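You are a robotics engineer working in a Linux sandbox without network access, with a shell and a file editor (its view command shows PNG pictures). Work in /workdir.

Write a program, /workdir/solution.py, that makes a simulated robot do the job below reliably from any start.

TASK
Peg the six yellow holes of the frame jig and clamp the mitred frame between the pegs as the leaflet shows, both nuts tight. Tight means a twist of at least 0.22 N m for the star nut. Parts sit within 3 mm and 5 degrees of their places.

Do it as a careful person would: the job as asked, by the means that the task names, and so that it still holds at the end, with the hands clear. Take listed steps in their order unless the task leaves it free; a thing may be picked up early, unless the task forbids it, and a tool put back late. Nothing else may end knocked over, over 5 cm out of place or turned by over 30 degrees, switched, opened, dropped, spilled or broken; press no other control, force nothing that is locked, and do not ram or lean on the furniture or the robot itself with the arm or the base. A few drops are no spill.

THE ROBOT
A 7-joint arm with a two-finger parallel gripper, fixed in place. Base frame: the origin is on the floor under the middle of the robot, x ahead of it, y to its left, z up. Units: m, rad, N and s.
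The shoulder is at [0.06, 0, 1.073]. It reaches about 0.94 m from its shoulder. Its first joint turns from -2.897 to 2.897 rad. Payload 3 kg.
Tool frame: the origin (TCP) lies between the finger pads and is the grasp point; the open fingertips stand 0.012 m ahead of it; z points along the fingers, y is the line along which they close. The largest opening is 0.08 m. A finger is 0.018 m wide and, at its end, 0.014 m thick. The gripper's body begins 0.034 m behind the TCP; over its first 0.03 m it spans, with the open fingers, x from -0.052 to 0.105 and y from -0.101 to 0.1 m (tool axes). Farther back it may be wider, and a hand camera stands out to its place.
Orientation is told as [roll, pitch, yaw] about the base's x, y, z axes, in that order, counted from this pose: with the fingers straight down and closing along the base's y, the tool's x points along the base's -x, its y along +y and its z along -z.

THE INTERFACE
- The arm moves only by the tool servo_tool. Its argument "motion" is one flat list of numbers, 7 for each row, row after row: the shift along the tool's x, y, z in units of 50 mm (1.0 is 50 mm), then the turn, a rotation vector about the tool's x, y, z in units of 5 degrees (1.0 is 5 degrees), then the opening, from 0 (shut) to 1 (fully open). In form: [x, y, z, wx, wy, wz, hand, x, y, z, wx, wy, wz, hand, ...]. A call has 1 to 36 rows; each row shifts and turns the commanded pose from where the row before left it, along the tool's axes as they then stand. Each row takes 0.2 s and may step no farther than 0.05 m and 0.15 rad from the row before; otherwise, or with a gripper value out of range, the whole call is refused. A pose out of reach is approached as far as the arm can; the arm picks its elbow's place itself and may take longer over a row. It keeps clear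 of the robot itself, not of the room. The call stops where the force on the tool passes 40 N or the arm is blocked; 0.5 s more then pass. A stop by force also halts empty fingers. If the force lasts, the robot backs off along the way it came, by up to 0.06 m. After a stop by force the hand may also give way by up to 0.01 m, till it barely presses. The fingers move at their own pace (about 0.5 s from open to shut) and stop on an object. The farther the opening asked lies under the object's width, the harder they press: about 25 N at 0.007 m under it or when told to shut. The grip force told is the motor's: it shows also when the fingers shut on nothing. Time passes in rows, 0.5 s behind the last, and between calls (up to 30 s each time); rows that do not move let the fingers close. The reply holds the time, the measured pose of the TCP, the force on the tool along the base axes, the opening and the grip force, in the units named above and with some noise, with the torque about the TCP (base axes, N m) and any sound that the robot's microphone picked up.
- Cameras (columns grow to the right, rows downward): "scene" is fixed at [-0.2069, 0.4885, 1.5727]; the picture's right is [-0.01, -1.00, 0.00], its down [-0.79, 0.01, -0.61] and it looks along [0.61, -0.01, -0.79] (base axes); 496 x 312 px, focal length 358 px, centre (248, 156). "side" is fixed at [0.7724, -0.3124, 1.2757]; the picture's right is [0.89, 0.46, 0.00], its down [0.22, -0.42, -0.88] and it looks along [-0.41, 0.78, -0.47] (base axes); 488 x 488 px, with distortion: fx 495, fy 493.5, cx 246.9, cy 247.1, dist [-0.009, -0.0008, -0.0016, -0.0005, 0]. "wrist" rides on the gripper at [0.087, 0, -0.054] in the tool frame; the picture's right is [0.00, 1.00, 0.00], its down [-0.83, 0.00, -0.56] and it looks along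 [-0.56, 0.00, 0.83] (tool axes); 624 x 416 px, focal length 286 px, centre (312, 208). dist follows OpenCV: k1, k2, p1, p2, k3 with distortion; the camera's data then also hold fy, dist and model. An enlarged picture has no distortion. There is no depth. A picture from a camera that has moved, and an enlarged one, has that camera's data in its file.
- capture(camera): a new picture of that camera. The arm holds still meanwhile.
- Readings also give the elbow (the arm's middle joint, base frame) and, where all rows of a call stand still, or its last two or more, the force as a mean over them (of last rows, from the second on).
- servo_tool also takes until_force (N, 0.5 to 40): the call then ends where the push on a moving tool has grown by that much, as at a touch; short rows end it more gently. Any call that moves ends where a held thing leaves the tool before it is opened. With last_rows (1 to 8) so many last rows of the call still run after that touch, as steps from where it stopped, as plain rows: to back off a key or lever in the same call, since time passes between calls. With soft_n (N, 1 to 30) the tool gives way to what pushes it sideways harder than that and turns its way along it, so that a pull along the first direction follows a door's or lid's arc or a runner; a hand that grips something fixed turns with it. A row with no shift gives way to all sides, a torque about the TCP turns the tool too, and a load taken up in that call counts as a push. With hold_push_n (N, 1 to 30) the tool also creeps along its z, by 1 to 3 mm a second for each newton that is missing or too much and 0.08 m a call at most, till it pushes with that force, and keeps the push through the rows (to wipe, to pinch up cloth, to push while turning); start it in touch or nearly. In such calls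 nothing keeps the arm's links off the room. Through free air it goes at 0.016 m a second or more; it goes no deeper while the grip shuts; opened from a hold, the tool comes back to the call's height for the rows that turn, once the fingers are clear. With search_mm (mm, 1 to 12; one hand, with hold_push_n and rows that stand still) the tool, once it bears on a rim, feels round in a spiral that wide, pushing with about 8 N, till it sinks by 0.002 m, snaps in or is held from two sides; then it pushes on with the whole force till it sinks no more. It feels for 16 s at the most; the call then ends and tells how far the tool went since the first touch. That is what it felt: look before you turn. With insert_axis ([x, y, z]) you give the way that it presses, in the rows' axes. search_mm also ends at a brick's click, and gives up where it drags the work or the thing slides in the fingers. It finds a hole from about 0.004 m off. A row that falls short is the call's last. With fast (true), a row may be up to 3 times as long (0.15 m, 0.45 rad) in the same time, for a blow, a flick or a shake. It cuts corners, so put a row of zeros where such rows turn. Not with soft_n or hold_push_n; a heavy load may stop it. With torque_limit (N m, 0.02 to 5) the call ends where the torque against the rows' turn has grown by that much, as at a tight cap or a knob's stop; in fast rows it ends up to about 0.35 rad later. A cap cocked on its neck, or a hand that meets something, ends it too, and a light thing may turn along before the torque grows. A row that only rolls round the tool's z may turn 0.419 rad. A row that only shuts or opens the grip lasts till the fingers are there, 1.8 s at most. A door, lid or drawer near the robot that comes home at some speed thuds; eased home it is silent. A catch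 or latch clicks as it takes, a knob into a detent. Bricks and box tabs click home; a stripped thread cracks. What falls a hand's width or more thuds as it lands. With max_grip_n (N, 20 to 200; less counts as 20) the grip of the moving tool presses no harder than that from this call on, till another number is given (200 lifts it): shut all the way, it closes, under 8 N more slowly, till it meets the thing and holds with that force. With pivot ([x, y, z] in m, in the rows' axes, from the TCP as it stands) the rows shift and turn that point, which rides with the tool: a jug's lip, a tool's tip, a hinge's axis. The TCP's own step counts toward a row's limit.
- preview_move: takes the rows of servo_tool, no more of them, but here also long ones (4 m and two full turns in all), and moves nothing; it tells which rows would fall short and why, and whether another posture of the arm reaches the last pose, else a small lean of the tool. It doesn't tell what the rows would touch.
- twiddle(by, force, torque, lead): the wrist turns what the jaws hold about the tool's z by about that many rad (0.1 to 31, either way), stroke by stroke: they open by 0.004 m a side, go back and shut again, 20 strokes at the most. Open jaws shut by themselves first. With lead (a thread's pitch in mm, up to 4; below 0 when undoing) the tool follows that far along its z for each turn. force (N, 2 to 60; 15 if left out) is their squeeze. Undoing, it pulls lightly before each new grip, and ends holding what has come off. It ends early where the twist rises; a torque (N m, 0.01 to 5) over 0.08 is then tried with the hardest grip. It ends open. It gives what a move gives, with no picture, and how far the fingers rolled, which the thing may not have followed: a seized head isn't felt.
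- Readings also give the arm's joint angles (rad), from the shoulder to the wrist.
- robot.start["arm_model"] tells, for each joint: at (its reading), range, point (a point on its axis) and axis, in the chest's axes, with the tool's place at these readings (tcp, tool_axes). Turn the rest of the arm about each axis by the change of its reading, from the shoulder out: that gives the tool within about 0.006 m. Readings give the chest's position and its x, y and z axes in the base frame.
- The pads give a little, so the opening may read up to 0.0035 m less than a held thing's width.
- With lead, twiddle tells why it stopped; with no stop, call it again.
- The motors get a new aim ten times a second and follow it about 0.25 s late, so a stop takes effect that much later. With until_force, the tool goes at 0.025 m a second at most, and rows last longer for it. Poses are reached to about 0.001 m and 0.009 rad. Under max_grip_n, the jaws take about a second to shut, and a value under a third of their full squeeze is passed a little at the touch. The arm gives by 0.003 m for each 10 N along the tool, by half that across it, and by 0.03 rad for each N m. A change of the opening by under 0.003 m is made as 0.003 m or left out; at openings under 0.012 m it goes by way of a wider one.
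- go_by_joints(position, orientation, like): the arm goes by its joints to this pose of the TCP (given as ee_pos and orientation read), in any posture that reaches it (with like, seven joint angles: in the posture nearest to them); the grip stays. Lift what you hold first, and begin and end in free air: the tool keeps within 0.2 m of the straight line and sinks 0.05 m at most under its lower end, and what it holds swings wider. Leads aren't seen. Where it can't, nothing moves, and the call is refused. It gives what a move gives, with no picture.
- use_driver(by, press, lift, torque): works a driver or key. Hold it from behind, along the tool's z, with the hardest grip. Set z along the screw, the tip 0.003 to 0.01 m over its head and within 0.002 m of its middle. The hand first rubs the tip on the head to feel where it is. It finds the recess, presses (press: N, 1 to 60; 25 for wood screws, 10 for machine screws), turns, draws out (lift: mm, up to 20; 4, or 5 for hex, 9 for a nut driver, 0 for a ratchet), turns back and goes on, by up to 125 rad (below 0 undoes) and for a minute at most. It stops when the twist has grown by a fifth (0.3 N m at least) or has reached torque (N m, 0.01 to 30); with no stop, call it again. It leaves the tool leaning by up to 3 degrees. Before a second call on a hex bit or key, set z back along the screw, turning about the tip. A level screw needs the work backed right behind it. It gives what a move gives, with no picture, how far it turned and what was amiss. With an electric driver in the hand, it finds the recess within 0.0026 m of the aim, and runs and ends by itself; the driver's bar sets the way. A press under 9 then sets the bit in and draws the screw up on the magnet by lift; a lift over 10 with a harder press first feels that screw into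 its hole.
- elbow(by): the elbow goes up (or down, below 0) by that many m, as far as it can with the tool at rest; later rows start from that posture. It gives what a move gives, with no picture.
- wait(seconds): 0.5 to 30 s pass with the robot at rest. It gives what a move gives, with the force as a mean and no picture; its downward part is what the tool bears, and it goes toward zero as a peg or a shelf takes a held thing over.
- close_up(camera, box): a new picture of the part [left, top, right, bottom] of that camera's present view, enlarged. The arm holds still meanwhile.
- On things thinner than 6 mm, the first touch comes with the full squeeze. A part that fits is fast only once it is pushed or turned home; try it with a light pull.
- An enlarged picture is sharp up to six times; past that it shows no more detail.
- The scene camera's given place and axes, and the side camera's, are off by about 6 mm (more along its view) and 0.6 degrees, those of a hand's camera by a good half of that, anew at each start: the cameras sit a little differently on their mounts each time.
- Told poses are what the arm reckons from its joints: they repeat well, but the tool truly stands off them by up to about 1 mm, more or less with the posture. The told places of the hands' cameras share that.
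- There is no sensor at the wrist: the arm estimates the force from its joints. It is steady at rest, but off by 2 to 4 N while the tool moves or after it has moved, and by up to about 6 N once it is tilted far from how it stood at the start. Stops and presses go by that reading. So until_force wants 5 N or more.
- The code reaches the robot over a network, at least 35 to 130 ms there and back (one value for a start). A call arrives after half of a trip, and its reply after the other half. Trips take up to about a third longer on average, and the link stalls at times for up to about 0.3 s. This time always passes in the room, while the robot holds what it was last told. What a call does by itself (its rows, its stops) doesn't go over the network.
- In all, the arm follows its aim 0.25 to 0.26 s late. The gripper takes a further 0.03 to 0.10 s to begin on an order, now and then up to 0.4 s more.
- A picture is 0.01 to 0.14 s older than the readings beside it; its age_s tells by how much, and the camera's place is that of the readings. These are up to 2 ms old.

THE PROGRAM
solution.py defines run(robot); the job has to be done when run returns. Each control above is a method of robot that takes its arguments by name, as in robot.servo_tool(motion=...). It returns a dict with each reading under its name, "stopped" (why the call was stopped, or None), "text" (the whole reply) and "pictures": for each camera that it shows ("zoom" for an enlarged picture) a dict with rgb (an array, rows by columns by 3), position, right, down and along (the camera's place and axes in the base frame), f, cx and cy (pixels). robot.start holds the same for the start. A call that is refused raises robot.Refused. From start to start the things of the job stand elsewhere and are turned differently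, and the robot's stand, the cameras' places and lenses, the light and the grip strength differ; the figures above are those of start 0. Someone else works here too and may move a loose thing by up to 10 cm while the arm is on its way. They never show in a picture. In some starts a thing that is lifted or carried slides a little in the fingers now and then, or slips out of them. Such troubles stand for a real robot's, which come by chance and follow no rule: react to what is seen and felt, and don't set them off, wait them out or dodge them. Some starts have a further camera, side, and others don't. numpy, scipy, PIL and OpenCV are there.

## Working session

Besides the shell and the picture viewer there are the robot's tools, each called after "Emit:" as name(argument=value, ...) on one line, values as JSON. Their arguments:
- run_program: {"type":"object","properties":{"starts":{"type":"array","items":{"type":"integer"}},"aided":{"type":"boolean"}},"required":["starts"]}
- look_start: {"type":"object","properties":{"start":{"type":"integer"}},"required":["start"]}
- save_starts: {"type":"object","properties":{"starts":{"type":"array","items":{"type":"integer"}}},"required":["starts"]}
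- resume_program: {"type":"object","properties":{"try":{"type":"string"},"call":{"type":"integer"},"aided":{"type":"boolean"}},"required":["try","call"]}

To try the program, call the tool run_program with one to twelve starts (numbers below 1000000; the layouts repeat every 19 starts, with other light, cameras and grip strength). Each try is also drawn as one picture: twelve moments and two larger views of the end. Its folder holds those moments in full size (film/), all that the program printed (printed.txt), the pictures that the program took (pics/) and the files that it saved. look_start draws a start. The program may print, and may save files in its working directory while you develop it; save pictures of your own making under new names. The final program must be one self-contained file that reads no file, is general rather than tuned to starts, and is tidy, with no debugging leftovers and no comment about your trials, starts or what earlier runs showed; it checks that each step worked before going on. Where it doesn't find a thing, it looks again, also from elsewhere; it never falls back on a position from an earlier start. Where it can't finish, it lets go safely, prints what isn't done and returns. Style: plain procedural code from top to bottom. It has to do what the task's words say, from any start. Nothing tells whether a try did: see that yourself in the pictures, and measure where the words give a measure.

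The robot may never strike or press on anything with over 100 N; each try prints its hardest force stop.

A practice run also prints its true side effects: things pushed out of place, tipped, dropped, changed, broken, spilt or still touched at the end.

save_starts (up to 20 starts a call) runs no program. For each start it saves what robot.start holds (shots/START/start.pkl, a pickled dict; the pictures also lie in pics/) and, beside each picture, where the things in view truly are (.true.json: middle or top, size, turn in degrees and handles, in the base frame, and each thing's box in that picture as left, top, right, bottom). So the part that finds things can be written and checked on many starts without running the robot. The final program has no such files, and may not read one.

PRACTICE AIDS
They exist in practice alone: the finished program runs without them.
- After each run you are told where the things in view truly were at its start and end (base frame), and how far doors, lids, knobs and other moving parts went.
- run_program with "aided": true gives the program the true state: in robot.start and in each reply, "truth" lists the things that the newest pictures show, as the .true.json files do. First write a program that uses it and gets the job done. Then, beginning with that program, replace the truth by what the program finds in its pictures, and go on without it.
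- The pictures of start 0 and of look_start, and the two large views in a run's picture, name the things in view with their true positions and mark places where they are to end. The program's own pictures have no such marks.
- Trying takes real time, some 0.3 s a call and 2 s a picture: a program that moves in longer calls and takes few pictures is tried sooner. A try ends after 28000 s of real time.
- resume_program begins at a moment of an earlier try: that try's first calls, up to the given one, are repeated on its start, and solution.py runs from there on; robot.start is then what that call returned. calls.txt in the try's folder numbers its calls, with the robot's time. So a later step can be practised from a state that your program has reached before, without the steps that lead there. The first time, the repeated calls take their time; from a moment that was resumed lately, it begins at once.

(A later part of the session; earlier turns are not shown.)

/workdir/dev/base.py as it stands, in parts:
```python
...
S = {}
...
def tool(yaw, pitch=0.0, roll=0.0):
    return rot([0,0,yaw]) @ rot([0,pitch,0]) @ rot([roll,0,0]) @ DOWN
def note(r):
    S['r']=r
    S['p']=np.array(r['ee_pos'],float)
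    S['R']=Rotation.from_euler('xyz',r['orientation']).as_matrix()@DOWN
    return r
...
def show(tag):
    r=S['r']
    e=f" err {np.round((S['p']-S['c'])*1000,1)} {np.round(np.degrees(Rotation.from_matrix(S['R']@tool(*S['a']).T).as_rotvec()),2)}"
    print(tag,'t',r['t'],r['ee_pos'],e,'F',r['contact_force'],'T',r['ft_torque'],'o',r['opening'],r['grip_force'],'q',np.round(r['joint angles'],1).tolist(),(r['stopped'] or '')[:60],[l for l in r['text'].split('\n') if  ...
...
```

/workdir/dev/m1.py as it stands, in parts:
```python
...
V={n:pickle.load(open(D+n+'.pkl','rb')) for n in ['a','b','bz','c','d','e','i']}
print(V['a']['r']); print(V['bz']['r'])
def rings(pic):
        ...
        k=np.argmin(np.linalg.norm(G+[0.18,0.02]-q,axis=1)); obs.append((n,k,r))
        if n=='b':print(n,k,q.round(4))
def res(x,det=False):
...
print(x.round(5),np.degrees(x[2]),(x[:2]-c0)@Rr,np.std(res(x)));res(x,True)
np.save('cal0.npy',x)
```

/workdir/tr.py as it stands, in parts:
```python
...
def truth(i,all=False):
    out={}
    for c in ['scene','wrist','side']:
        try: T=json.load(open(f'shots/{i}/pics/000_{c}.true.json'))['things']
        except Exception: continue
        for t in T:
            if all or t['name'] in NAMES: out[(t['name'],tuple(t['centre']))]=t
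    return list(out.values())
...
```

View /workdir/v.png

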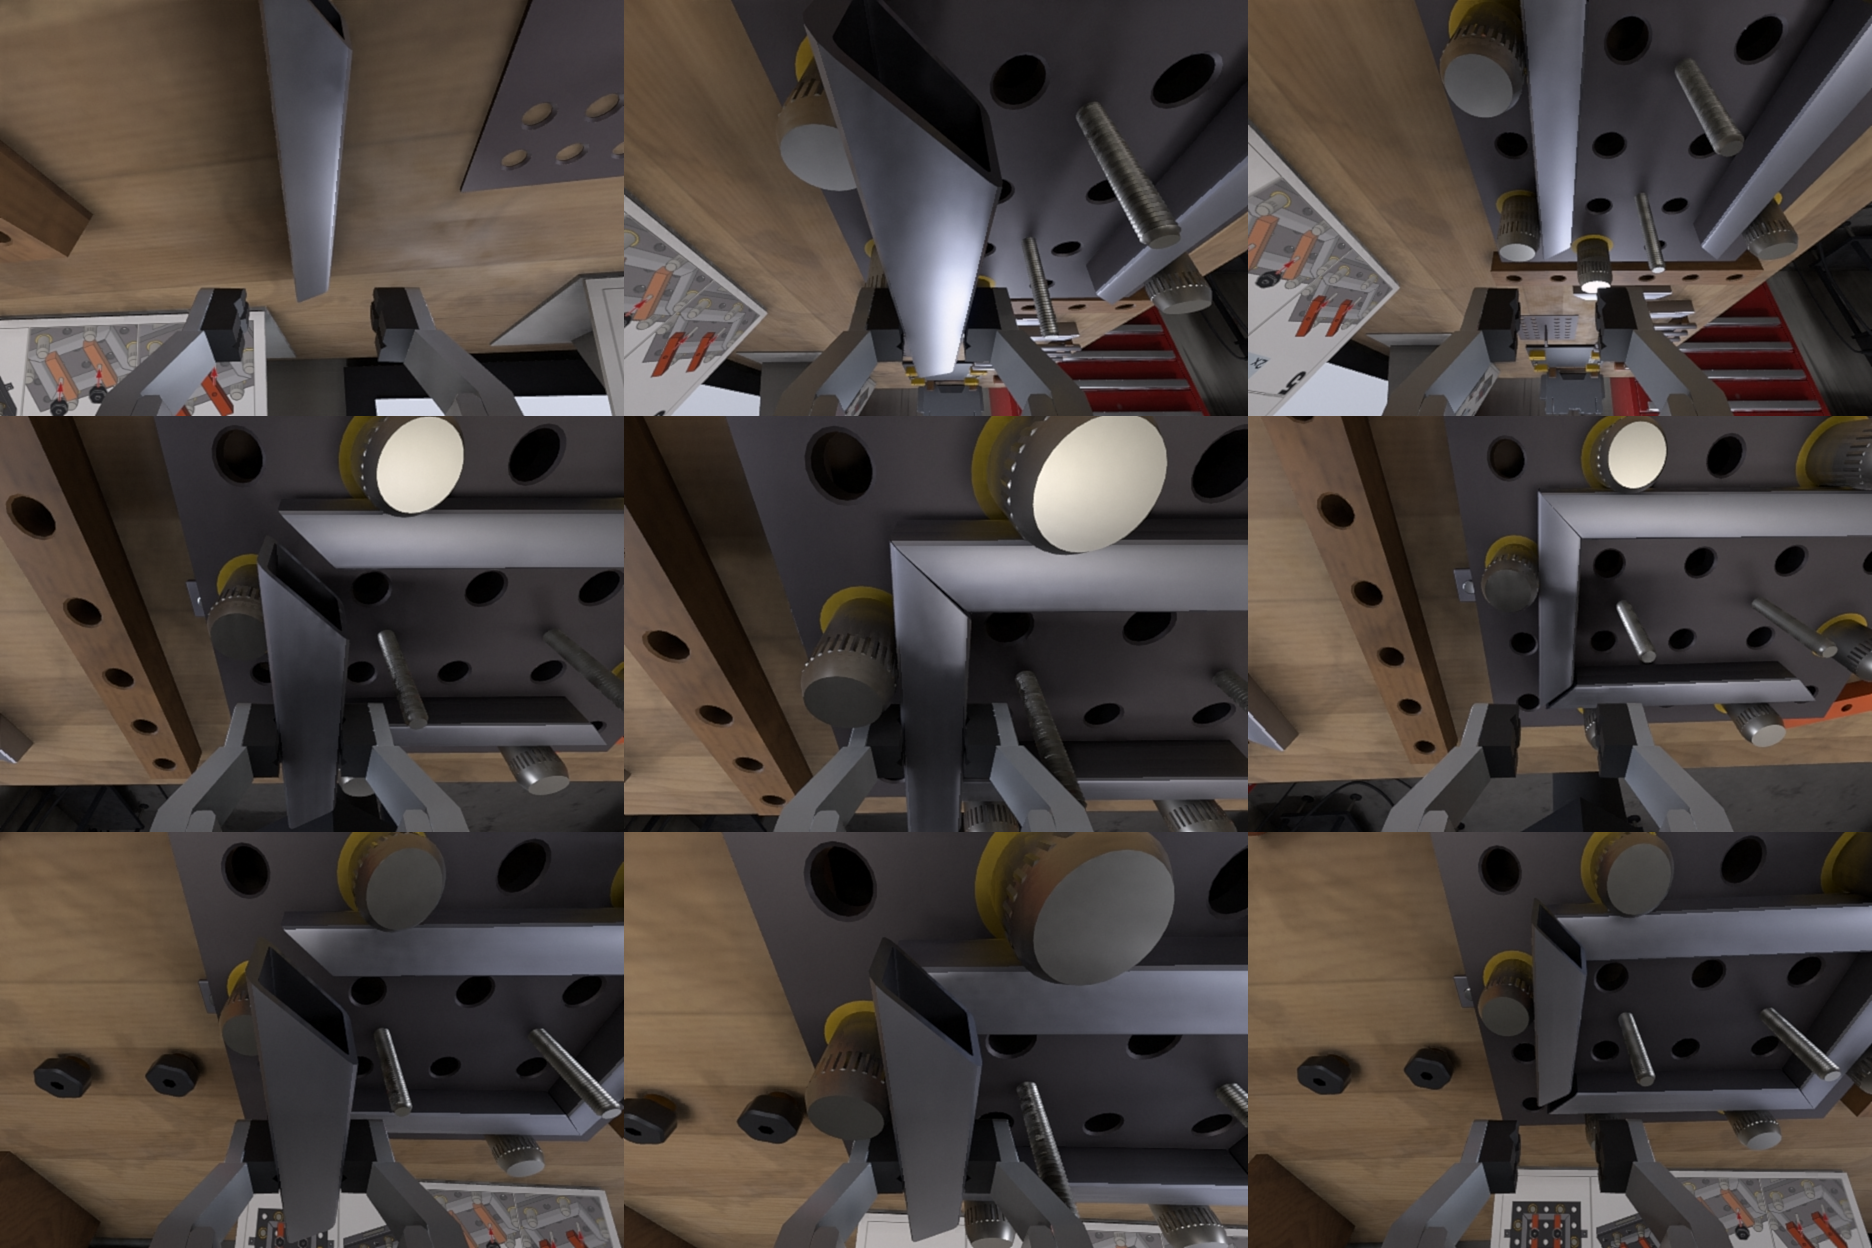

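View /workdir/v2.png

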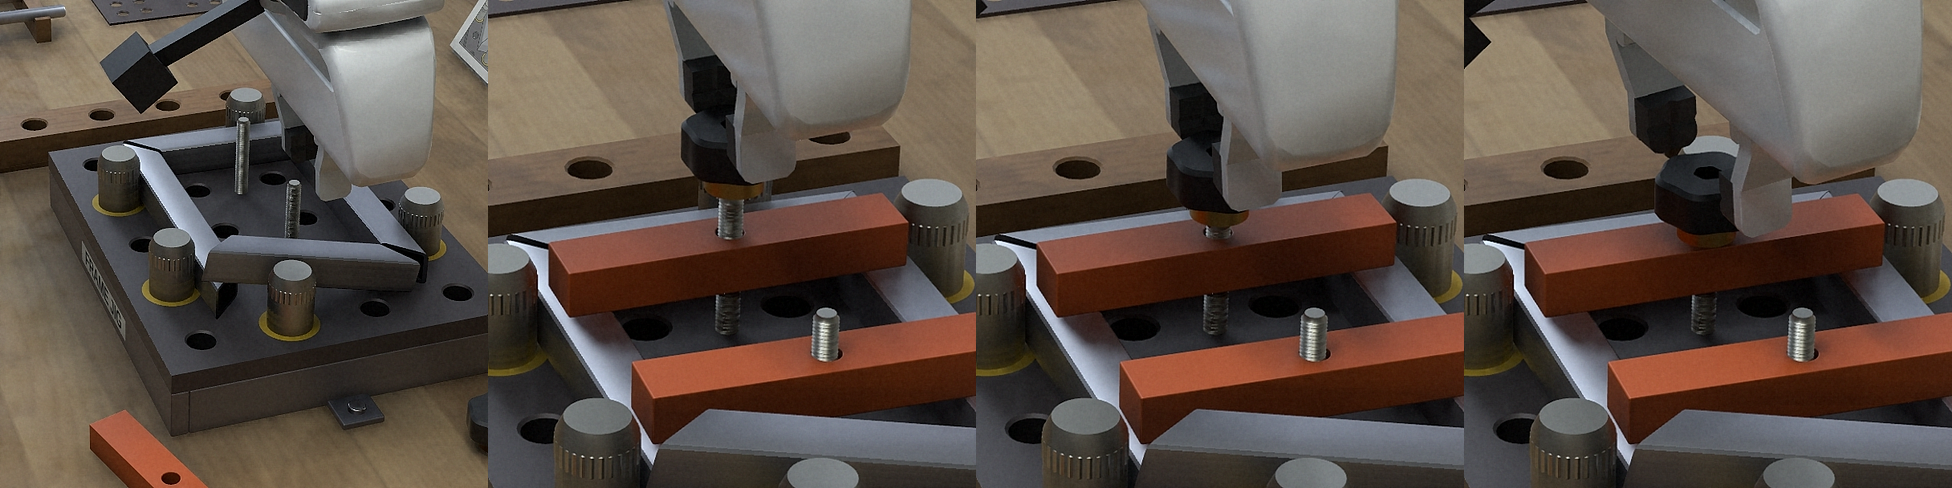

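```bash
cd /workdir; tail -12 runs/007_start0/calls.txt; cat > dev/e5.py <<'E'
def run(robot):
    print({k:v for k,v in robot.start.items() if k not in('pictures','truth','text')}.keys())
    S['robot']=robot
    note(robot.wait(seconds=0.5));S['c']=S['p'].copy();S['a']=np.array([S['r']['orientation'][2],0,0]);S['hand']=0
    show('0')
    note(robot.servo_tool(motion=[0,0,0,0,0,0,0]));show('shut')
    for k in range(3):
        note(robot.servo_tool(motion=[0,0,0,0,0,-0.1,0]*1));show('back')
    for k in range(22):
        r=note(robot.servo_tool(motion=[0,0,0,0,0,0.2,0]*1+[0]*14));print(k,r['orientation'],r['ft_torque'],r['opening'],r['stopped'],[x for x in r if 'sound' in x or 'heard' in x])
    note(robot.servo_tool(motion=[0,0,0,0,0,0,0.6]));show('open')
    for t in (0.45,0.7,1.2):
        r=note(robot.twiddle(by=3,lead=1.25,torque=t));show('tw')
E
cat dev/base.py dev/e5.py > solution.py
python3 - <<'E'
import pickle,glob,numpy as np
o=[]
for f in sorted(glob.glob('runs/00[567]*/*.pkl')):
    d=pickle.load(open(f,'rb'));p=d['pic']
    if p['rgb'].shape[0]==416: o.append(np.r_[d['R'].T@(p['position']-d['p'])*1000,d['R'].T@p['along'],d['R'].T@p['right']])
o=np.array(o);print(len(o),o.mean(0).round(4),o.std(0).round(4))
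E
```

```text
191 214.2 s close_up
192 215.9 s servo_tool
193 216.0 s capture
194 216.2 s close_up
195 279.4 s twiddle
196 279.5 s close_up
197 339.2 s twiddle
198 339.3 s close_up
199 374.1 s twiddle
200 374.2 s close_up
201 385.7 s twiddle
202 385.8 s close_up
97 [ 8.66772e+01 -1.19800e-01 -5.30841e+01 -5.62300e-01  1.00000e-04
  8.26900e-01  2.00000e-04  1.00000e+00  0.00000e+00] [0.283  0.3241 0.3787 0.0008 0.0009 0.0006 0.0009 0.     0.0008]
```

Emit:
resume_program(try="runs/007_start0", call=201)

```text
start 0: the program ran to its end; ended at 448 s after 31 calls; force stops 0; side effects: none; picture: runs/008_start0/film.png
truly, at the start (base frame, m): locating peg middle [0.226, 0.488, 0.772], turned -45.0 degrees; locating peg middle [0.26, 0.522, 0.772], turned -45.0 degrees; locating peg middle [0.294, 0.556, 0.772], turned -45.0 degrees; locating peg middle [0.328, 0.59, 0.772], turned -45.0 degrees; locating peg middle [0.362, 0.624, 0.772], turned -45.0 degrees; locating peg middle [0.396, 0.658, 0.772], turned -45.0 degrees; long mitred tube middle [0.461, 0.684, 0.75], turned 133.0 degrees; long mitred tube middle [0.321, 0.763, 0.75], turned 36.0 degrees; short mitred tube middle [0.259, 0.613, 0.75], turned 46.0 degrees; short mitred tube middle [0.165, 0.628, 0.75], turned 51.0 degrees; clamp bridge middle [0.504, 0.244, 0.748], turned -119.0 degrees; clamp bridge middle [0.577, 0.161, 0.748], turned -21.0 degrees; star nut middle [0.633, 0.364, 0.751], turned -34.0 degrees; star nut middle [0.695, 0.306, 0.751], turned -74.0 degrees
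truly, at the end (base frame, m): locating peg middle [0.375, 0.431, 0.788], turned -45.0 degrees; locating peg middle [0.446, 0.36, 0.788], turned -45.0 degrees; locating peg middle [0.516, 0.36, 0.788], turned -45.0 degrees; locating peg middle [0.41, 0.538, 0.788], turned -45.0 degrees; locating peg middle [0.481, 0.538, 0.788], turned -45.0 degrees; locating peg middle [0.552, 0.467, 0.788], turned -45.0 degrees; long mitred tube middle [0.426, 0.412, 0.79], turned -45.0 degrees; long mitred tube middle [0.501, 0.485, 0.79], turned 135.0 degrees; short mitred tube middle [0.409, 0.505, 0.79], turned -137.0 degrees; short mitred tube middle [0.514, 0.388, 0.802], turned 38.0 degrees; clamp bridge middle [0.434, 0.478, 0.808], turned 135.0 degrees; clamp bridge middle [0.492, 0.421, 0.808], turned -47.0 degrees; star nut middle [0.435, 0.477, 0.827], turned -60.0 degrees; star nut middle [0.695, 0.306, 0.751], turned -74.0 degrees; leaflet middle [0.672, 0.722, 0.873], turned -49.0 degrees; grill rod middle [0.124, 0.654, 0.76], turned 45.0 degrees
15] o 0.0317 25.1 q [0.7, 0.5, 0.2, 2.1, -0.1, 0.5, 0.1]  []
0 [-0.002, -0.073, 0.928] [0.11, 0.17, 0.12] 0.0317 None []
1 [-0.002, -0.073, 0.911] [0.09, 0.16, 0.24] 0.0317 None []
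2 [-0.002, -0.073, 0.892] [0.08, 0.18, 0.26] 0.0317 None []
3 [-0.002, -0.073, 0.879] [0.21, 0.29, 0.38] 0.0317 None []
4 [-0.002, -0.073, 0.86] [0.37, 0.21, 0.4] 0.0317 None []
5 [0.0, -0.073, 0.841] [0.28, 0.23, 0.32] 0.0317 None []
6 [0.0, -0.073, 0.829] [0.02, 0.03, 0.24] 0.0317 None []
7 [0.0, -0.075, 0.808] [0.22, 0.25, 0.21] 0.0319 None []
8 [0.005, -0.068, 0.789] [0.12, 0.15, 0.22] 0.0319 None []
9 [0.005, -0.075, 0.773] [0.01, 0.16, 0.32] 0.0319 None []
10 [0.005, -0.075, 0.754] [-0.37, 0.06, 0.46] 0.0319 None []
11 [0.007, -0.068, 0.74] [-0.25, -0.01, 0.45] 0.0321 None []
12 [0.012, -0.075, 0.719] [-0.19, 0.1, 0.28] 0.0321 None []
13 [0.01, -0.077, 0.705] [-0.26, 0.11, 0.23] 0.0321 None []
14 [0.014, -0.07, 0.684] [-0.38, 0.12, 0.29] 0.0321 None []
15 [0.012, -0.07, 0.668] [-0.04, 0.41, 0.32] 0.0323 None []
16 [0.012, -0.072, 0.651] [-0.02, 0.24, 0.0] 0.0323 None []
17 [0.016, -0.07, 0.632] [-0.18, 0.26, 0.38] 0.0323 None []
18 [0.014, -0.071, 0.611] [-0.09, 0.24, 0.21] 0.0323 None []
19 [0.014, -0.072, 0.597] [-0.2, 0.17, 0.28] 0.0323 None []
20 [0.019, -0.07, 0.576] [-0.37, -0.07, 0.25] 0.0323 None []
21 [0.017, -0.072, 0.558] [-0.53, -0.09, 0.19] 0.0323 None []
open t 417.8 [0.4343, 0.4768, 0.8472]  err [-0.3 -0.1  0. ] [  3.53  -2.41 -20.58] F [0.4, 1.0, 0.3] T [-0.29, 0.18, -0.03] o 0.0483 0.0 q [0.8, 0.5, 0.1, 2.1, -0.1, 0.5, 0.4]  ['mean force: [0.21, 1.14, 0.15]']
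tw t 441.8 [0.4362, 0.4787, 0.8497]  err [1.6 1.8 2.5] [  5.62  -0.47 -71.6 ] F [0.0, 1.1, -0.6] T [-0.14, 0.18, 0.04] o 0.0756 0.0 q [1.0, 0.5, -0.1, 2.1, 0.1, 0.5, 1.2]  ['mean force: [-1.21, 0.37, -0.62]', 'fingers rolled: 3.002', 'strokes: 3']
tw t 446.3 [0.4323, 0.4663, 0.8519]  err [ -2.3 -10.6   4.7] [  4.71  -0.85 -71.4 ] F [1.1, -0.2, -0.5] T [-0.06, 0.32, 0.04] o 0.0 5.4 q [1.0, 0.4, -0.1, 2.1, 0.1, 0.5, 1.2] the jaws are shut, and hold nothing ['mean force: [1.01, -0.22, -0.51]', 'fingers rolled: 0.0', 'strokes: 0', 'stopped: the jaws are shut, and hold nothing']
tw t 448.4 [0.4323, 0.4663, 0.8519]  err [ -2.3 -10.6   4.7] [  4.77  -0.84 -71.51] F [1.0, -0.3, -0.6] T [-0.05, 0.31, 0.02] o 0.0 5.4 q [1.0, 0.4, -0.1, 2.1, 0.1, 0.5, 1.2] the jaws are shut, and hold nothing ['mean force: [1.03, -0.21, -0.52]', 'fingers rolled: 0.0', 'strokes: 0', 'stopped: the jaws are shut, and hold nothing']
```

```bash
cd /workdir; python3 - <<'E'
import pickle,numpy as np
from scipy.spatial.transform import Rotation
np.set_printoptions(suppress=True,linewidth=200)
for i in range(19):
    s=pickle.load(open(f'shots/{i}/start.pkl','rb'));m=s['arm_model'];w=s['pictures']['wrist']
    R=np.array(m['tool_axes']).T;tcp=np.array(s['chest position'])+np.array(s['chest axes']).T@m['tcp']
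    M=np.array([w['right'],w['down'],w['along']]).T
    R2=M@np.array([[0,1,0],[-.8269,0,-.5623],[-.5623,0,.8269]])
    print(i,((w['position']-s['ee_pos'])@R2*1000).round(1),((w['position']-tcp)@R2*1000).round(1),s['chest position'],m['point'][0],s['orientation'],Rotation.from_matrix(R2@np.diag([-1,1,-1])).as_euler('xyz').round(4),'dist' in w,'dist' in s['pictures']['scene'], s['pictures']['side'].get('model'))
E
```

```text
0 [ 86.5  -0.3 -53.1] [ 86.5  -0.1 -53.2] [0.0001, 0.0001, 1.073] [0.06, 0.0, 0.0] [0.0, 0.0, 0.0] [0.0001 0.0001 0.0002] False False radial
1 [ 87.2   0.4 -53.1] [ 87.    0.4 -53.2] [0.0, 0.0, 1.0729] [0.06, 0.0, 0.0] [0.0, 0.0, 0.0] [ 0.0025 -0.0011 -0.    ] False False radial
2 [ 86.8  -0.3 -53.3] [ 86.7  -0.4 -53.3] [-0.0001, 0.0001, 1.073] [0.06, 0.0, 0.0] [-0.002, 0.001, 0.002] [-0.0017  0.0021 -0.0005] False False radial
3 [ 86.4  -0.  -53.3] [ 86.4   0.1 -53.4] [-0.0, -0.0001, 1.0729] [0.06, 0.0, 0.0] [0.0, 0.002, -0.002] [-0.0012  0.001  -0.0016] False False radial
4 [ 86.9  -0.1 -53.1] [ 87.   -0.1 -53. ] [0.0001, -0.0, 1.0731] [0.06, 0.0, 0.0] [0.002, -0.002, 0.002] [ 0.0019 -0.0008  0.001 ] False False radial
5 [ 86.7  -0.  -53. ] [ 86.6  -0.2 -53.1] [-0.0, -0.0001, 1.0731] [0.06, 0.0, 0.0] [0.0, 0.0, -0.002] [ 0.0007  0.0003 -0.0018] False False radial
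6 [ 86.2  -0.5 -53.3] [ 86.2  -0.2 -53. ] [-0.0001, -0.0001, 1.0731] [0.06, 0.0, 0.0] [0.0, 0.0, 0.0] [ 0.0004 -0.0002 -0.001 ] False False radial
7 [ 86.6  -0.1 -53.3] [ 86.7  -0.2 -53.4] [0.0001, -0.0001, 1.0729] [0.06, 0.0, 0.0] [0.0, 0.0, 0.0] [-0.0004 -0.0007  0.0016] False False radial
8 [ 86.8  -0.1 -53.1] [ 86.7  -0.2 -53.1] [-0.0, 0.0, 1.073] [0.06, 0.0, 0.0] [0.0, 0.0, -0.002] [-0.0002  0.0005 -0.0012] False False radial
9 [ 86.5   0.3 -53.2] [ 86.6   0.5 -53.3] [0.0, -0.0001, 1.0729] [0.06, 0.0, 0.0] [0.0, 0.0, 0.0] [-0.0003  0.0021 -0.0001] False False radial
10 [ 86.5  -0.5 -52.8] [ 86.6  -0.6 -52.6] [0.0, 0.0002, 1.0732] [0.06, 0.0, 0.0] [0.0, 0.0, 0.0] [-0.0011  0.0015  0.0003] False False radial
11 [ 86.8  -0.1 -53.4] [ 86.9  -0.1 -53.2] [0.0001, 0.0, 1.0731] [0.06, 0.0, 0.0] [0.0, 0.0, 0.0] [ 0.0004 -0.0018 -0.    ] False False radial
12 [ 86.9  -0.5 -53.1] [ 86.7  -0.7 -53.2] [-0.0001, 0.0003, 1.073] [0.06, 0.0, 0.0] [0.002, 0.0, 0.001] [0.0001 0.0004 0.0001] False False radial
13 [ 88.3   0.3 -51.9] [ 88.4   0.3 -51.9] [0.0, 0.0, 1.073] [0.06, 0.0, 0.0] [0.0, 0.002, -0.002] [ 0.0003  0.0014 -0.0014] False False radial
14 [ 86.7   0.2 -53.3] [ 86.6   0.2 -53.2] [-0.0001, 0.0001, 1.0731] [0.06, 0.0, 0.0] [0.0, 0.0, -0.002] [ 0.0009 -0.0012 -0.0012] False False radial
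15 [ 86.8  -0.1 -53. ] [ 86.9   0.1 -53.2] [0.0001, -0.0001, 1.0729] [0.06, 0.0, 0.0] [0.0, 0.0, -0.002] [-0.002   0.0004 -0.0029] False False radial
16 [ 87.2   0.2 -53.1] [ 87.1   0.2 -53.2] [0.0, 0.0001, 1.073] [0.06, 0.0, 0.0] [0.0, 0.0, 0.0] [ 0.0004 -0.0002  0.0011] False False radial
17 [ 85.9   0.3 -53.3] [ 86.2   0.2 -53.1] [0.0002, 0.0001, 1.0731] [0.06, 0.0, 0.0] [0.0, 0.0, 0.0] [-0.     -0.0011  0.0003] False False radial
18 [ 86.7   0.1 -53.3] [ 86.7   0.2 -53.1] [-0.0, 0.0001, 1.073] [0.06, 0.0, 0.0] [0.0, 0.0, 0.0] [0.001  0.0002 0.0008] False False radial
```

```bash
cd /workdir; cat > dev/m3.py <<'E'
import re
src=open('dev/m1.py').read().replace("print(V['a']['r']); print(V['bz']['r'])","V.pop('bz')\nfor v in V.values():\n    pic=v['pic'];R=v['R'];pic['position']=v['p']+R@[0.0867,0,-0.0531];pic['right']=R@[0,1,0];pic['down']=R@[-.8269,0,-.5623];pic['along']=R@[-.5623,0,.8269]").replace("np.save('cal0.npy',x)","").replace("if n=='b':","if 0:")
exec(src)
E
python3 dev/m3.py | awk '{printf "%s; ", $0} END {print ""}'
```

```text
[ 4.6310e-01  4.4906e-01 -7.8525e-01  7.8046e-01  1.6550e-02  1.0017e+00;  -9.0000e-04  4.5500e-03  2.8100e-03  2.9000e-04  3.4300e-03  1.1400e-03] -44.9914152595069 [0.19519069 0.01991111] 0.2123421679933284; a 3 [-0.01  0.04  0.02]; a 2 [0.07 0.01 0.08]; a 4 [0.01 0.02 0.06]; a 5 [ 0.07  0.06 -0.11]; a 1 [ 0.09 -0.01 -0.1 ]; a 0 [ 0.03 -0.02 -0.05]; b 2 [-0.12  0.13  0.02]; b 3 [-0.12  0.1   0.01]; b 4 [-0.12  0.12  0.04]; b 5 [-0.1   0.06 -0.05]; b 0 [-0.23  0.06 -0.04]; b 1 [-0.11 -0.02 -0.08]; c 2 [ 0.12 -0.05  0.01]; c 3 [ 0.05 -0.19  0.12]; c 4 [ 0.15  0.1  -0.07]; c 5 [ 0.06 -0.16  0.09]; c 1 [ 0.07 -0.11  0.04]; c 0 [-0.02  0.06  0.04]; d 4 [ 0.09 -0.06 -0.13]; d 0 [ 0.08 -0.1  -0.07]; d 2 [ 0.01  0.09 -0.31]; d 1 [-0.01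  0.03  0.01]; d 3 [0.06 0.11 0.02]; d 5 [ 0.05  0.06 -0.02]; e 5 [-0.28 -0.31 -0.16]; e 1 [0.05 0.1  0.08]; e 3 [0.06 0.1  0.12]; e 0 [ 0.13 -0.08 -0.05]; e 2 [ 0.17 -0.03  0.04]; e 4 [ 0.11 -0.04 -0.01]; i 5 [-0.37 -0.26 -0.1 ]; i 1 [-0.08  0.05  0.08]; i 3 [-0.12  0.03  0.12]; i 0 [-0.07 -0.11 -0.06]; i 2 [-0.03 -0.01  0.01]; i 4 [-0.13 -0.09 -0.02]; 
```

```bash
mkdir -p /workdir/src; cd /workdir/src; cat > a_head.py <<'E'
"""Peg the frame jig, lay the mitred frame between the pegs and clamp it with two bridges.

Lengths are in metres. A pose is [x, y, z, roll, pitch, yaw] of the TCP in the base frame.
"""
import itertools
import math

import cv2
import numpy as np
from scipy import ndimage
from scipy.spatial.transform import Rotation

# The jig, in its own frame: origin in the middle of the plate's top, x along its long side.
PLATE_HALF = np.array([0.125, 0.100])
PLATE_HEIGHT = 0.040
YELLOW_HOLES = np.array([[-0.05, 0.075], [0.05, 0.075], [-0.1, 0.025],
                         [0.1, -0.025], [-0.05, -0.075], [0.05, -0.075]])
PLAIN_HOLES = np.array([[x, y] for x in (-0.1, -0.05, 0.0, 0.05, 0.1)
                        for y in (-0.075, -0.025, 0.025, 0.075)
                        if np.abs(YELLOW_HOLES - [x, y]).sum(1).min() > 0.01])
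RING_RADIUS = 0.0165
HOLE_RADIUS = 0.0082
STUDS = np.array([[-0.04, 0.0], [0.04, 0.0]])
STUD_HEIGHT = 0.0496

# The hand.
FINGERS_DOWN = np.diag([-1.0, 1.0, -1.0])
CAMERA_PLACE = np.array([0.0867, 0.0, -0.0531])
CAMERA_ALONG = np.array([-0.5623, 0.0, 0.8269])
FULL_OPENING = 0.08
REACH_MARGIN = 0.011
TURN_MARGIN = 0.2

arm = {}
world = {}


class Trouble(Exception):
    """A step that did not work."""

E
cat > b_geom.py <<'E'

# ---------------------------------------------------------------- geometry

def wrap(angle, period=2 * math.pi):
    return (angle + period / 2) % period - period / 2


def turned(vector):
    return Rotation.from_rotvec(vector).as_matrix()


def frame(position, rotation=np.eye(3)):
    matrix = np.eye(4)
    matrix[:3, :3] = rotation
    matrix[:3, 3] = position
    return matrix


def level_frame(x, y, z, yaw):
    return frame([x, y, z], turned([0, 0, yaw]))


def nudge(step):
    return frame(step[:3], turned(step[3:]))


def inverse(matrix):
    return frame(-matrix[:3, :3].T @ matrix[:3, 3], matrix[:3, :3].T)


def apply(matrix, points):
    return np.asarray(points) @ matrix[:3, :3].T + matrix[:3, 3]


def heading(matrix):
    return math.atan2(matrix[1, 0], matrix[0, 0])


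def tool_frame(pose):
    return frame(pose[:3], Rotation.from_euler("xyz", pose[3:]).as_matrix() @ FINGERS_DOWN)


def tool_pose(matrix, near_yaw=None):
    """The pose of a tool frame, its yaw unwrapped to the middle of the wrist's range or to near_yaw."""
    pose = np.r_[matrix[:3, 3], Rotation.from_matrix(matrix[:3, :3] @ FINGERS_DOWN).as_euler("xyz")]
    if near_yaw is None:
        near_yaw = azimuth(pose) - np.mean(arm["roll_range"])
    pose[5] = near_yaw + wrap(pose[5] - near_yaw)
    return pose


def at_height(pose, z):
    return np.r_[pose[:2], z, pose[3:]]


def raised(pose, by):
    return at_height(pose, pose[2] + by)


def azimuth(point):
    return math.atan2(point[1] - arm["shoulder"][1], point[0] - arm["shoulder"][0])


def unit(vectors):
    return vectors / np.maximum(np.linalg.norm(vectors, axis=-1, keepdims=True), 1e-12)

E
cat > c_move.py <<'E'

# ---------------------------------------------------------------- moving the arm

def meet_robot(robot):
    start = robot.start
    model = start["arm_model"]
    points = np.array(model["point"])
    tcp, tool_z = np.array(model["tcp"]), np.array(model["tool_axes"])[2]
    wrist_to_tcp = tcp - points[5]
    arm.clear()
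    world.clear()
    arm.update(
        robot=robot, hand=start["opening"], mount=np.eye(4), roll_range=model["range"][6],
        shoulder=np.array(start["chest position"]) + points[0] @ np.array(start["chest axes"]),
        stretch=np.linalg.norm(points[3] - points[1]) + np.linalg.norm(points[5] - points[3]),
        hand_length=wrist_to_tcp @ tool_z, wrist_offset=np.linalg.norm(np.cross(wrist_to_tcp, tool_z)))
    note(start)
    arm["aim"] = arm["pose"].copy()


def note(reply):
    pose = np.r_[reply["ee_pos"], reply["orientation"]]
    about = azimuth(pose) - reply["joint angles"][6]
    pose[5] = about + wrap(pose[5] - about)
    arm.update(reply=reply, pose=pose, opening=reply["opening"])
    return reply


def spare_reach(pose):
    """How much farther the arm could stretch at this pose."""
    tool_z = tool_frame(pose)[:3, 2]
    wrist = pose[:3] - arm["hand_length"] * tool_z - arm["shoulder"]
    across = np.linalg.norm(np.cross(wrist, tool_z)) - arm["wrist_offset"]
    return arm["stretch"] - math.hypot(wrist @ tool_z, across)


def spare_roll(pose):
    """How far the last joint would stand from its nearer limit at this pose."""
    joint = azimuth(pose) - pose[5]
    return min(joint - arm["roll_range"][0], arm["roll_range"][1] - joint)


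def reachable(pose):
    return spare_reach(pose) > REACH_MARGIN and spare_roll(pose) > TURN_MARGIN


def rows_between(start, goal, step):
    count = max(1, math.ceil(max(np.linalg.norm(goal[:3] - start[:3]) / step,
                                 np.linalg.norm(goal[3:] - start[3:]) / 0.13)))
    frames = [tool_frame(start + (goal - start) * k / count) for k in range(count + 1)]
    rows = []
    for before, after in zip(frames, frames[1:]):
        change = inverse(before) @ after
        turn = np.degrees(Rotation.from_matrix(change[:3, :3]).as_rotvec())
        rows.append([*(change[:3, 3] / 0.05), *(turn / 5), arm["hand"] / FULL_OPENING])
    return rows


def move(*goals, hand=None, step=0.045, rest=0, pressing=False, **options):
    """Go through the poses in straight lines. Tells whether the last one was reached."""
    if hand is not None:
        arm["hand"] = float(np.clip(hand, 0, FULL_OPENING))
    path = [arm["aim"], *[np.array(goal, float) for goal in goals]]
    rows = [row for a, b in zip(path, path[1:]) for row in rows_between(a, b, step)]
    rows += [[0] * 6 + [arm["hand"] / FULL_OPENING]] * rest
    for first in range(0, len(rows), 36):
        motion = [float(value) for row in rows[first:first + 36] for value in row]
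        reply = note(arm["robot"].servo_tool(motion=motion, **options))
        if reply["stopped"] or "out of reach" in reply["text"]:
            arm["aim"] = aim_after_stop(path)
            return False
    error = arm["pose"] - path[-1]
    astray = np.linalg.norm(error[:3]) > 0.004 or np.linalg.norm(error[3:]) > 0.03
    arm["aim"] = path[-1] + (0 if pressing else 1 if astray else 0.25) * error
    return pressing or not astray


def aim_after_stop(path):
    """After a stop on a straight way the commanded pose lies on that way, beside the tool."""
    way = path[-1] - path[0]
    if len(path) == 2 and np.linalg.norm(way[:3]) > 1e-4:
        aim = path[0] + way * ((arm["pose"] - path[0])[:3] @ way[:3]) / (way[:3] @ way[:3])
        error = arm["pose"] - aim
        if np.linalg.norm(error[:3]) < 0.003 and np.linalg.norm(error[3:]) < 0.02:
            return aim
    return arm["pose"].copy()


def set_fingers(opening):
    move(hand=opening, rest=1, pressing=True)

E
cat > d_cam.py <<'E'

# ---------------------------------------------------------------- pictures

def view_of(picture, on_hand):
    """A picture without distortion, with its camera as a frame (x right, y down, z along)."""
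    rgb, f = np.ascontiguousarray(picture["rgb"]), float(picture["f"])
    centre = np.array([picture["cx"], picture["cy"]], float) - 0.5
    if picture.get("dist") is not None and picture.get("model", "radial") == "radial":
        lens = np.array([[f, 0, centre[0]], [0, picture.get("fy", f), centre[1]], [0, 0, 1]])
        plain = np.array([[f, 0, centre[0]], [0, f, centre[1]], [0, 0, 1]])
        rgb = cv2.undistort(rgb, lens, np.array(picture["dist"], float), None, plain)
    axes = Rotation.from_matrix(np.array([picture[k] for k in ("right", "down", "along")]).T).as_matrix()
    told = frame(picture["position"], axes)
    return dict(rgb=rgb, f=f, centre=centre, told=told, on_hand=on_hand, opening=arm["opening"],
                camera=told @ arm["mount"] if on_hand else told, tool=tool_frame(arm["pose"]))


def capture(camera="wrist"):
    return view_of(arm["robot"].capture(camera=camera)["pictures"][camera], camera == "wrist")


def project(view, points):
    local = apply(inverse(view["camera"]), points)
    return local[..., :2] / np.maximum(local[..., 2:], 1e-3) * view["f"] + view["centre"]


def on_plane(view, pixels, z):
    """Where the rays through these pixels meet the level plane at height z."""
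    pixels = np.asarray(pixels, float)
    rays = np.concatenate([(pixels - view["centre"]) / view["f"], np.ones(pixels.shape[:-1] + (1,))], -1)
    rays = rays @ view["camera"][:3, :3].T
    origin = view["camera"][:3, 3]
    return origin + rays * (z - origin[2]) / np.minimum(rays[..., 2:], -1e-3)


def sample(image, pixels, outside=0):
    """Bilinear samples of an image at an array of pixels of any shape."""
    flat = np.clip(pixels.reshape(-1, 2), -1e4, 1e4).astype(np.float32)
    padded = np.concatenate([flat, np.zeros((-len(flat) % 512 + 512, 2), np.float32)]).reshape(-1, 512, 2)
    values = cv2.remap(image, padded, None, cv2.INTER_LINEAR, borderValue=(outside,) * 4)
    return values.reshape(-1, *image.shape[2:])[:len(flat)].reshape(pixels.shape[:-1] + image.shape[2:])


def viewpoint(target, distance, yaw, pitches):
    """The first reachable pose, by these pitches, from which the hand camera looks at the target."""
    for pitch in pitches:
        axes = tool_frame([0, 0, 0, 0, pitch, yaw])[:3, :3]
        pose = tool_pose(frame(target - axes @ (CAMERA_ALONG * distance + CAMERA_PLACE), axes))
        if reachable(pose):
            return pose
    return None


def yellowness(view):
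    if "yellow" not in view:
        rgb = view["rgb"].astype(np.float32)
        view["yellow"] = (np.minimum(rgb[..., 0], 1.25 * rgb[..., 1]) - rgb[..., 2]) / (rgb.max(2) + 25)
    return view["yellow"]


def ring_centres(view):
    """Pixels in the middle of yellow blobs that have a dark hole."""
    yellow = cv2.GaussianBlur(yellowness(view), (0, 0), 0.6)
    red = view["rgb"][..., 0].astype(np.float32)
    yellow = yellow * (view["rgb"][..., 1] > 0.62 * red)
    found = []
    for level in (0.55, 0.47, 0.4, 0.33, 0.26):
        outlines, tree = cv2.findContours((yellow > level).astype(np.uint8), cv2.RETR_CCOMP, cv2.CHAIN_APPROX_NONE)
        for outline, links in zip(outlines, tree[0] if outlines else []):
            if links[3] >= 0 or links[2] < 0 or not 12 <= len(outline) <= 400:
                continue
            centre, size, _ = cv2.fitEllipse(outline)
            oval = abs(cv2.contourArea(outline) / (math.pi / 4 * size[0] * size[1] + 1e-6) - 1) < 0.12
            middle = np.array([centre])
            if oval and sample(red, middle)[0] < 0.65 * sample(red, outline[:, 0]).mean() \
                    and all(np.hypot(*(middle[0] - other)) > 3 for other in found):
                found.append(middle[0])
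    return np.array(found).reshape(-1, 2)


def jig_from_rings(view):
    """The jig's frame from the pattern of its yellow rings, with the number of rings that agree."""
    eye = view["camera"][:3, 3]
    depth = eye[2] - (arm["shoulder"][2] - 0.3)
    spots = (on_plane(view, ring_centres(view), eye[2] - depth) - eye)[:, :2] @ [1, 1j]
    pattern = YELLOW_HOLES @ [1, 1j]
    best, best_score = (None, 0), 0
    for (a, b), (i, j) in itertools.product(itertools.combinations(spots[:40], 2),
                                            itertools.permutations(range(6), 2)):
        factor = (b - a) / (pattern[j] - pattern[i])
        if not 0.6 < abs(factor) < 1.6:
            continue
        misses = np.abs((a + (pattern - pattern[i]) * factor)[:, None] - spots)
        agree = misses.min(1) < 0.009
        score = agree.sum() - misses.min(1)[agree].sum() * 10
        if agree.sum() >= 4 and score > best_score:
            factor, middle = np.linalg.lstsq(np.c_[pattern[agree], np.ones(agree.sum())],
                                             spots[misses.argmin(1)[agree]], rcond=None)[0]
            origin = eye + np.array([middle.real, middle.imag, -depth]) / abs(factor)
            facing = azimuth(origin) - math.pi / 2
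            best = level_frame(*origin, facing + wrap(np.angle(factor) - facing, math.pi)), agree.sum()
            best_score = score
    return best

E
cd ..; cat > dev/t1.py <<'E'
import sys,pickle,time,glob;sys.path.insert(0,'.')
for f in sorted(glob.glob('src/[a-d]_*.py')): exec(open(f).read())
from tr import truth
class Rb: pass
np.set_printoptions(suppress=True,linewidth=200)
for i in range(19):
    r=Rb();r.start=pickle.load(open(f'shots/{i}/start.pkl','rb'));meet_robot(r)
    T=truth(i);P=np.array([t['centre'] for t in T if 'peg' in t['name']]);yaw=[t['yaw'] for t in T if 'peg' in t['name']][0]
    K=level_frame(*P.mean(0)[:2],0,np.radians(yaw));print(i,end=' ')
    for c,p in r.start['pictures'].items():
        v=view_of(p,c=='wrist');J,n=jig_from_rings(v)
        print(c,len(ring_centres(v)),n,None if J is None else (((inverse(K)@J)[:3,3]*1000).round(),round(np.degrees(heading(inverse(K)@J)),1)),end=' ')
    print()
print(arm['stretch'],arm['hand_length'],arm['wrist_offset'])
E
python3 dev/t1.py | sed 's/array//g;s/np.float64//g'
```

```text
0 scene 6 6 (([174.,  18., 780.]), (-0.3)) wrist 6 6 (([193.,  16., 779.]), (0.1)) side 5 5 (([194.,   9., 777.]), (0.4)) 
1 scene 6 6 (([195.,  16., 775.]), (0.2)) wrist 6 6 (([194.,  19., 788.]), (-0.0)) side 1 0 None 
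2 scene 6 6 (([201.,  16., 787.]), (0.1)) wrist 3 0 None side 5 5 (([191.,  26., 783.]), (-0.0)) 
3 scene 6 6 (([190.,  30., 793.]), (-0.1)) wrist 6 6 (([196.,  22., 790.]), (-0.5)) side 4 4 (([195.,  24., 778.]), (-0.5)) 
4 scene 6 6 (([189.,  27., 774.]), (0.3)) wrist 6 6 (([189.,  20., 783.]), (-0.3)) side 5 5 (([193.,  23., 766.]), (-0.4)) 
5 scene 6 6 (([195.,  17., 772.]), (-0.2)) wrist 6 6 (([188.,  18., 782.]), (0.1)) side 0 0 None 
6 scene 7 6 (([201.,  10., 790.]), (-0.4)) wrist 4 4 (([196.,  23., 777.]), (-0.2)) side 5 5 (([192.,  15., 783.]), (0.3)) 
7 scene 6 6 (([204.,  10., 800.]), (0.1)) wrist 6 6 (([195.,  20., 784.]), (0.3)) side 0 0 None 
8 scene 6 6 (([187.,  25., 786.]), (-0.3)) wrist 6 6 (([193.,  18., 774.]), (0.0)) side 4 4 (([181.,   3., 788.]), (-0.2)) 
9 scene 6 6 (([191.,  21., 768.]), (0.1)) wrist 6 6 (([193.,  19., 775.]), (0.2)) side 0 0 None 
10 scene 7 6 (([181.,  12., 777.]), (-0.5)) wrist 6 6 (([197.,  21., 781.]), (-0.1)) side 6 6 (([189.,  16., 795.]), (0.1)) 
11 scene 6 6 (([199.,  26., 779.]), (0.4)) wrist 6 6 (([194.,  20., 781.]), (-0.0)) side 5 5 (([184.,  18., 794.]), (0.3)) 
12 scene 7 6 (([195.,  11., 775.]), (-0.5)) wrist 6 6 (([195.,  14., 786.]), (-0.4)) side 4 4 (([192.,  16., 784.]), (-0.4)) 
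13 scene 6 6 (([199.,  18., 800.]), (0.2)) wrist 6 6 (([194.,  16., 771.]), (-0.3)) side 2 0 None 
14 scene 5 5 (([197.,  40., 785.]), (-0.4)) wrist 4 4 (([194.,  18., 786.]), (-0.1)) side 0 0 None 
15 scene 7 6 (([201.,  25., 779.]), (-0.0)) wrist 4 4 (([191.,  19., 788.]), (-0.0)) side 5 5 (([189.,  17., 786.]), (0.3)) 
16 scene 8 6 (([189.,   7., 785.]), (0.3)) wrist 6 6 (([197.,  22., 776.]), (-0.1)) side 6 6 (([198.,  25., 783.]), (0.4)) 
17 scene 6 6 (([209.,  32., 787.]), (0.3)) wrist 6 6 (([194.,  19., 779.]), (0.1)) side 5 5 (([192.,  23., 782.]), (0.2)) 
18 scene 5 5 (([190.,  19., 781.]), (-0.7)) wrist 5 5 (([191.,  23., 779.]), (0.1)) side 5 5 (([188.,  25., 776.]), (0.0)) 
0.7193191048087593 0.20702250000000003 0.0879955856620666
```

```bash
cd /workdir/src; cat > e_fit.py <<'E'

# ---------------------------------------------------------------- fitting shapes to pictures
# An edge sample is a row of seven: its point, its direction, and 1 if the picture is brighter on
# its left (seen from above), -1 if darker, 0 if that is not known.

def line_edges(a, b, side=0, spacing=0.002, trim=0.0015):
    a, b = np.asarray(a, float), np.asarray(b, float)
    length = np.linalg.norm(b - a)
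    along = np.linspace(trim, length - trim, max(2, int(length / spacing)))[:, None]
    return np.c_[a + along * (b - a) / length, np.tile([*((b - a) / length), side], (len(along), 1))]


def circle(radius, z=0.0, count=16, centre=(0, 0)):
    angles = np.arange(count) * 2 * math.pi / count
    return np.c_[centre[0] + radius * np.cos(angles), centre[1] + radius * np.sin(angles), np.full(count, z)]


def circle_edges(radius, z, side, count=36, centre=(0, 0)):
    outward = circle(1, 0, count)
    return np.c_[circle(radius, z, count, centre), -outward[:, 1], outward[:, 0], outward[:, 2], np.full(count, side)]


def box_corners(x, y, z):
    return np.array(list(itertools.product(x, y, z)), float)


def finger_solids(tool, opening):
    half = opening / 2
    tip = box_corners((-0.0095, 0.0095), (half, half + 0.015), (0.0125, -0.008))
    root = box_corners((-0.011, 0.011), (half, half + 0.028), (-0.04,))
    return [apply(tool, np.r_[tip, root] * [1, side, 1]) for side in (1, -1)]


def covered(view, solids, margin=3):
    """The mask of the picture that the fingers and these convex solids cover."""
    mask = np.zeros(view["rgb"].shape[:2], np.uint8)
    if view["on_hand"]:
        solids = [*solids, *finger_solids(view["tool"], view["opening"] - 0.002)]
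    for solid in solids:
        ahead = apply(inverse(view["camera"]), solid)[:, 2] > 0.004
        if ahead.sum() >= 3:
            pixels = np.clip(project(view, solid[ahead]), -3000, 3000)
            cv2.fillConvexPoly(mask, cv2.convexHull(pixels.round().astype(np.int32)), 1)
    mask[[0, -1]] = mask[:, [0, -1]] = 1
    return cv2.dilate(mask, cv2.getStructuringElement(cv2.MORPH_ELLIPSE, (2 * margin + 1,) * 2))


def edge_image(view):
    """Brightness and two colour channels, scaled so that edges in the shade count as well."""
    if "edges" not in view:
        red, green, blue = np.log(view["rgb"].astype(np.float32) + 25).transpose(2, 0, 1)
        view["edges"] = np.dstack([(red + green + blue) / 3, red - blue, 2 * green - red - blue])
    return view["edges"]


def trace(view, matrix, edges, hidden, reach):
    """Look across each visible edge sample for the edge in the picture."""
    pixels = project(view, apply(matrix, edges[:, :3]))
    keep = sample(hidden, pixels, 1) == 0
    edges, pixels = edges[keep], pixels[keep]
    along = unit(project(view, apply(matrix, edges[:, :3] + 1e-4 * edges[:, 3:6])) - pixels)
    left = np.c_[along[:, 1], -along[:, 0]]
    offsets = np.arange(-reach - 2, reach + 2.1, 0.5)
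    grid = pixels[:, None] + offsets[:, None] * left[:, None]
    profile = sum(sample(edge_image(view), grid + k * along[:, None]) for k in (-1, 0, 1)) / 3
    slope = ndimage.gaussian_filter1d(profile, 1.3, axis=1, order=1) * 2
    strength = np.linalg.norm(slope, axis=2)
    signed = (slope[..., 0] + 0.5 * slope[..., 1]) * edges[:, 6:]
    strength = np.where(edges[:, 6:] == 0, strength, np.maximum(signed, 0))
    strength[sample(hidden, grid, 1) > 0] = 0
    before, middle, after = strength[:, 3:-5], strength[:, 4:-4], strength[:, 5:-3]
    peaks = np.where((middle > before) & (middle >= after), middle, 0)
    best = (np.sqrt(peaks) * np.exp(-0.7 * (offsets[4:-4] / reach) ** 2)).argmax(1)
    pick = np.arange(len(best)), best
    bend = np.minimum(before[pick] - 2 * middle[pick] + after[pick], -1e-6)
    shift = offsets[4:-4][best] + 0.5 * np.clip(0.5 * (before[pick] - after[pick]) / bend, -0.5, 0.5)
    weight = np.clip((peaks[pick] - 0.012) / 0.04, 0, 1)
    return dict(view=view, points=edges[:, :3], target=pixels + shift[:, None] * left, left=left, weight=weight)


def misses(traced, matrix, camera=None):
    view = traced["view"] if camera is None else dict(traced["view"], camera=camera)
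    return ((project(view, apply(matrix, traced["points"])) - traced["target"]) * traced["left"]).sum(1)


def solve(residuals, weight, spread, start, scale):
    """Robust Gauss-Newton for parameters that are expected within the given spread of zero."""
    values, spread = start.copy(), np.asarray(spread, float)
    for _ in range(4):
        now = residuals(values)
        slopes = np.array([(residuals(values + 1e-5 * step) - now) / 1e-5 for step in np.eye(len(values))])
        trust = weight / (1 + (now / scale) ** 2) ** 1.5 / scale ** 2
        normal = (slopes * trust) @ slopes.T + np.diag(spread ** -2)
        values = values - np.linalg.solve(normal, (slopes * trust) @ now + values / spread ** 2)
    return values


def fit_shape(views, matrix, edges_of, spread, reaches, solids=()):
    """Move a shape till its edges lie on those in the pictures.

    Gives its frame, the share of its visible edge that the pictures bear out, and the number of visible samples.
    """
    hidden = [covered(view, solids) for view in views]
    step = np.zeros(6)
    for reach in reaches:
        now = matrix @ nudge(step)
        traces = [trace(view, now, edges_of(apply(inverse(now), view["camera"][:3, 3])), mask, reach)
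                  for view, mask in zip(views, hidden)]
        weight = np.concatenate([traced["weight"] for traced in traces])
        if len(weight) < 8:
            return matrix, 0.0, len(weight)

        def residuals(values):
            moved = matrix @ nudge(values)
            return np.concatenate([misses(traced, moved) for traced in traces])

        step = solve(residuals, weight, spread, step, max(0.7, reach / 3))
    return matrix @ nudge(step), float((weight * (np.abs(residuals(step)) < 1.0)).mean()), len(weight)


def jig_edges(_eye):
    rings = [circle_edges(RING_RADIUS, 0, 1, 48, hole) for hole in YELLOW_HOLES]
    holes = [circle_edges(HOLE_RADIUS, -0.001, -1, 20, hole) for hole in PLAIN_HOLES]
    return np.concatenate(rings + holes)


def stud_solids(jig):
    return [apply(jig, np.r_[circle(0.0045, 0, 8, stud), circle(0.0045, STUD_HEIGHT, 8, stud)]) for stud in STUDS]


def calibrate(views, jig):
    """The jig's frame and the hand camera's true seat on its mount, from pictures of the empty jig."""
    seen = []
    for view in views:
        guess, rings = jig_from_rings(view)
        if rings >= 5 and np.linalg.norm(guess[:3, 3] - jig[:3, 3]) < 0.05:
            guess = guess @ nudge([0, 0, 0, 0, 0, math.pi * (abs(wrap(heading(guess) - heading(jig))) > 1.5)])
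            solids = stud_solids(guess)
            fitted, support, _ = fit_shape([view], guess, jig_edges, [0.01] * 3 + [0.02] * 3, (5, 3, 2), solids)
            if support > 0.6:
                seen.append(trace(view, fitted, jig_edges(None), covered(view, solids), 2))
    if len(seen) < 3:
        raise Trouble("the jig does not show clearly in the hand camera")

    def frames(values):
        return jig @ nudge([*values[:3], 0, 0, values[3]]), nudge(values[4:])

    def residuals(values):
        moved, mount = frames(values)
        return np.concatenate([misses(traced, moved, traced["view"]["told"] @ mount) for traced in seen])

    values, weight = np.zeros(10), np.concatenate([traced["weight"] for traced in seen])
    for scale in (30, 8, 2, 0.7):
        values = solve(residuals, weight, [0.1] * 4 + [0.004] * 3 + [0.008] * 3, values, scale)
    return frames(values)

E
cd ..; cat > dev/e6.py <<'E'
import pickle
def run(robot):
    meet_robot(robot)
    jig=max((jig_from_rings(view_of(p,c=='wrist')) for c,p in robot.start['pictures'].items()),key=lambda x:x[1])[0]
    views=[]
    yaw=heading(jig)+math.pi/2
    P=(0.45,0.35,0.25,0.15,0.05,-0.05,-0.15,-0.25,-0.35)
    for x,y,d,dy,ps in [(0,0,0.30,0,P[1:]),(0.25,-0.06,0.36,0,P[1:]),(0.25,0.15,0.34,0,P[4:]),(0.0,0.15,0.34,0,P[4:]),(-0.28,0.15,0.34,0,P[4:]),(-0.28,-0.06,0.36,0,P[1:]),(-0.05,0,0.3,-1.3,P[3:]),(0.05,0,0.3,1.5,P[3:])]:
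        pose=viewpoint(apply(jig,[x,y,-0.03]),d,yaw+dy,ps)
        ok=move(pose,hand=0.08,rest=1);print(ok,pose.round(3),(arm['pose']-pose).round(4),arm['reply']['joint angles'])
        views.append(capture())
    pickle.dump(dict(views=views,jig=jig,truth=robot.start.get('truth'),arm={k:v for k,v in arm.items() if k not in('robot','reply')}),open('survey.pkl','wb'))
    J,M=calibrate(views,jig);print(J[:3,3],heading(J),M[:3,3],Rotation.from_matrix(M[:3,:3]).as_rotvec())
E
cat src/[a-e]_*.py dev/e6.py > solution.py
```

```text
(no output)
```

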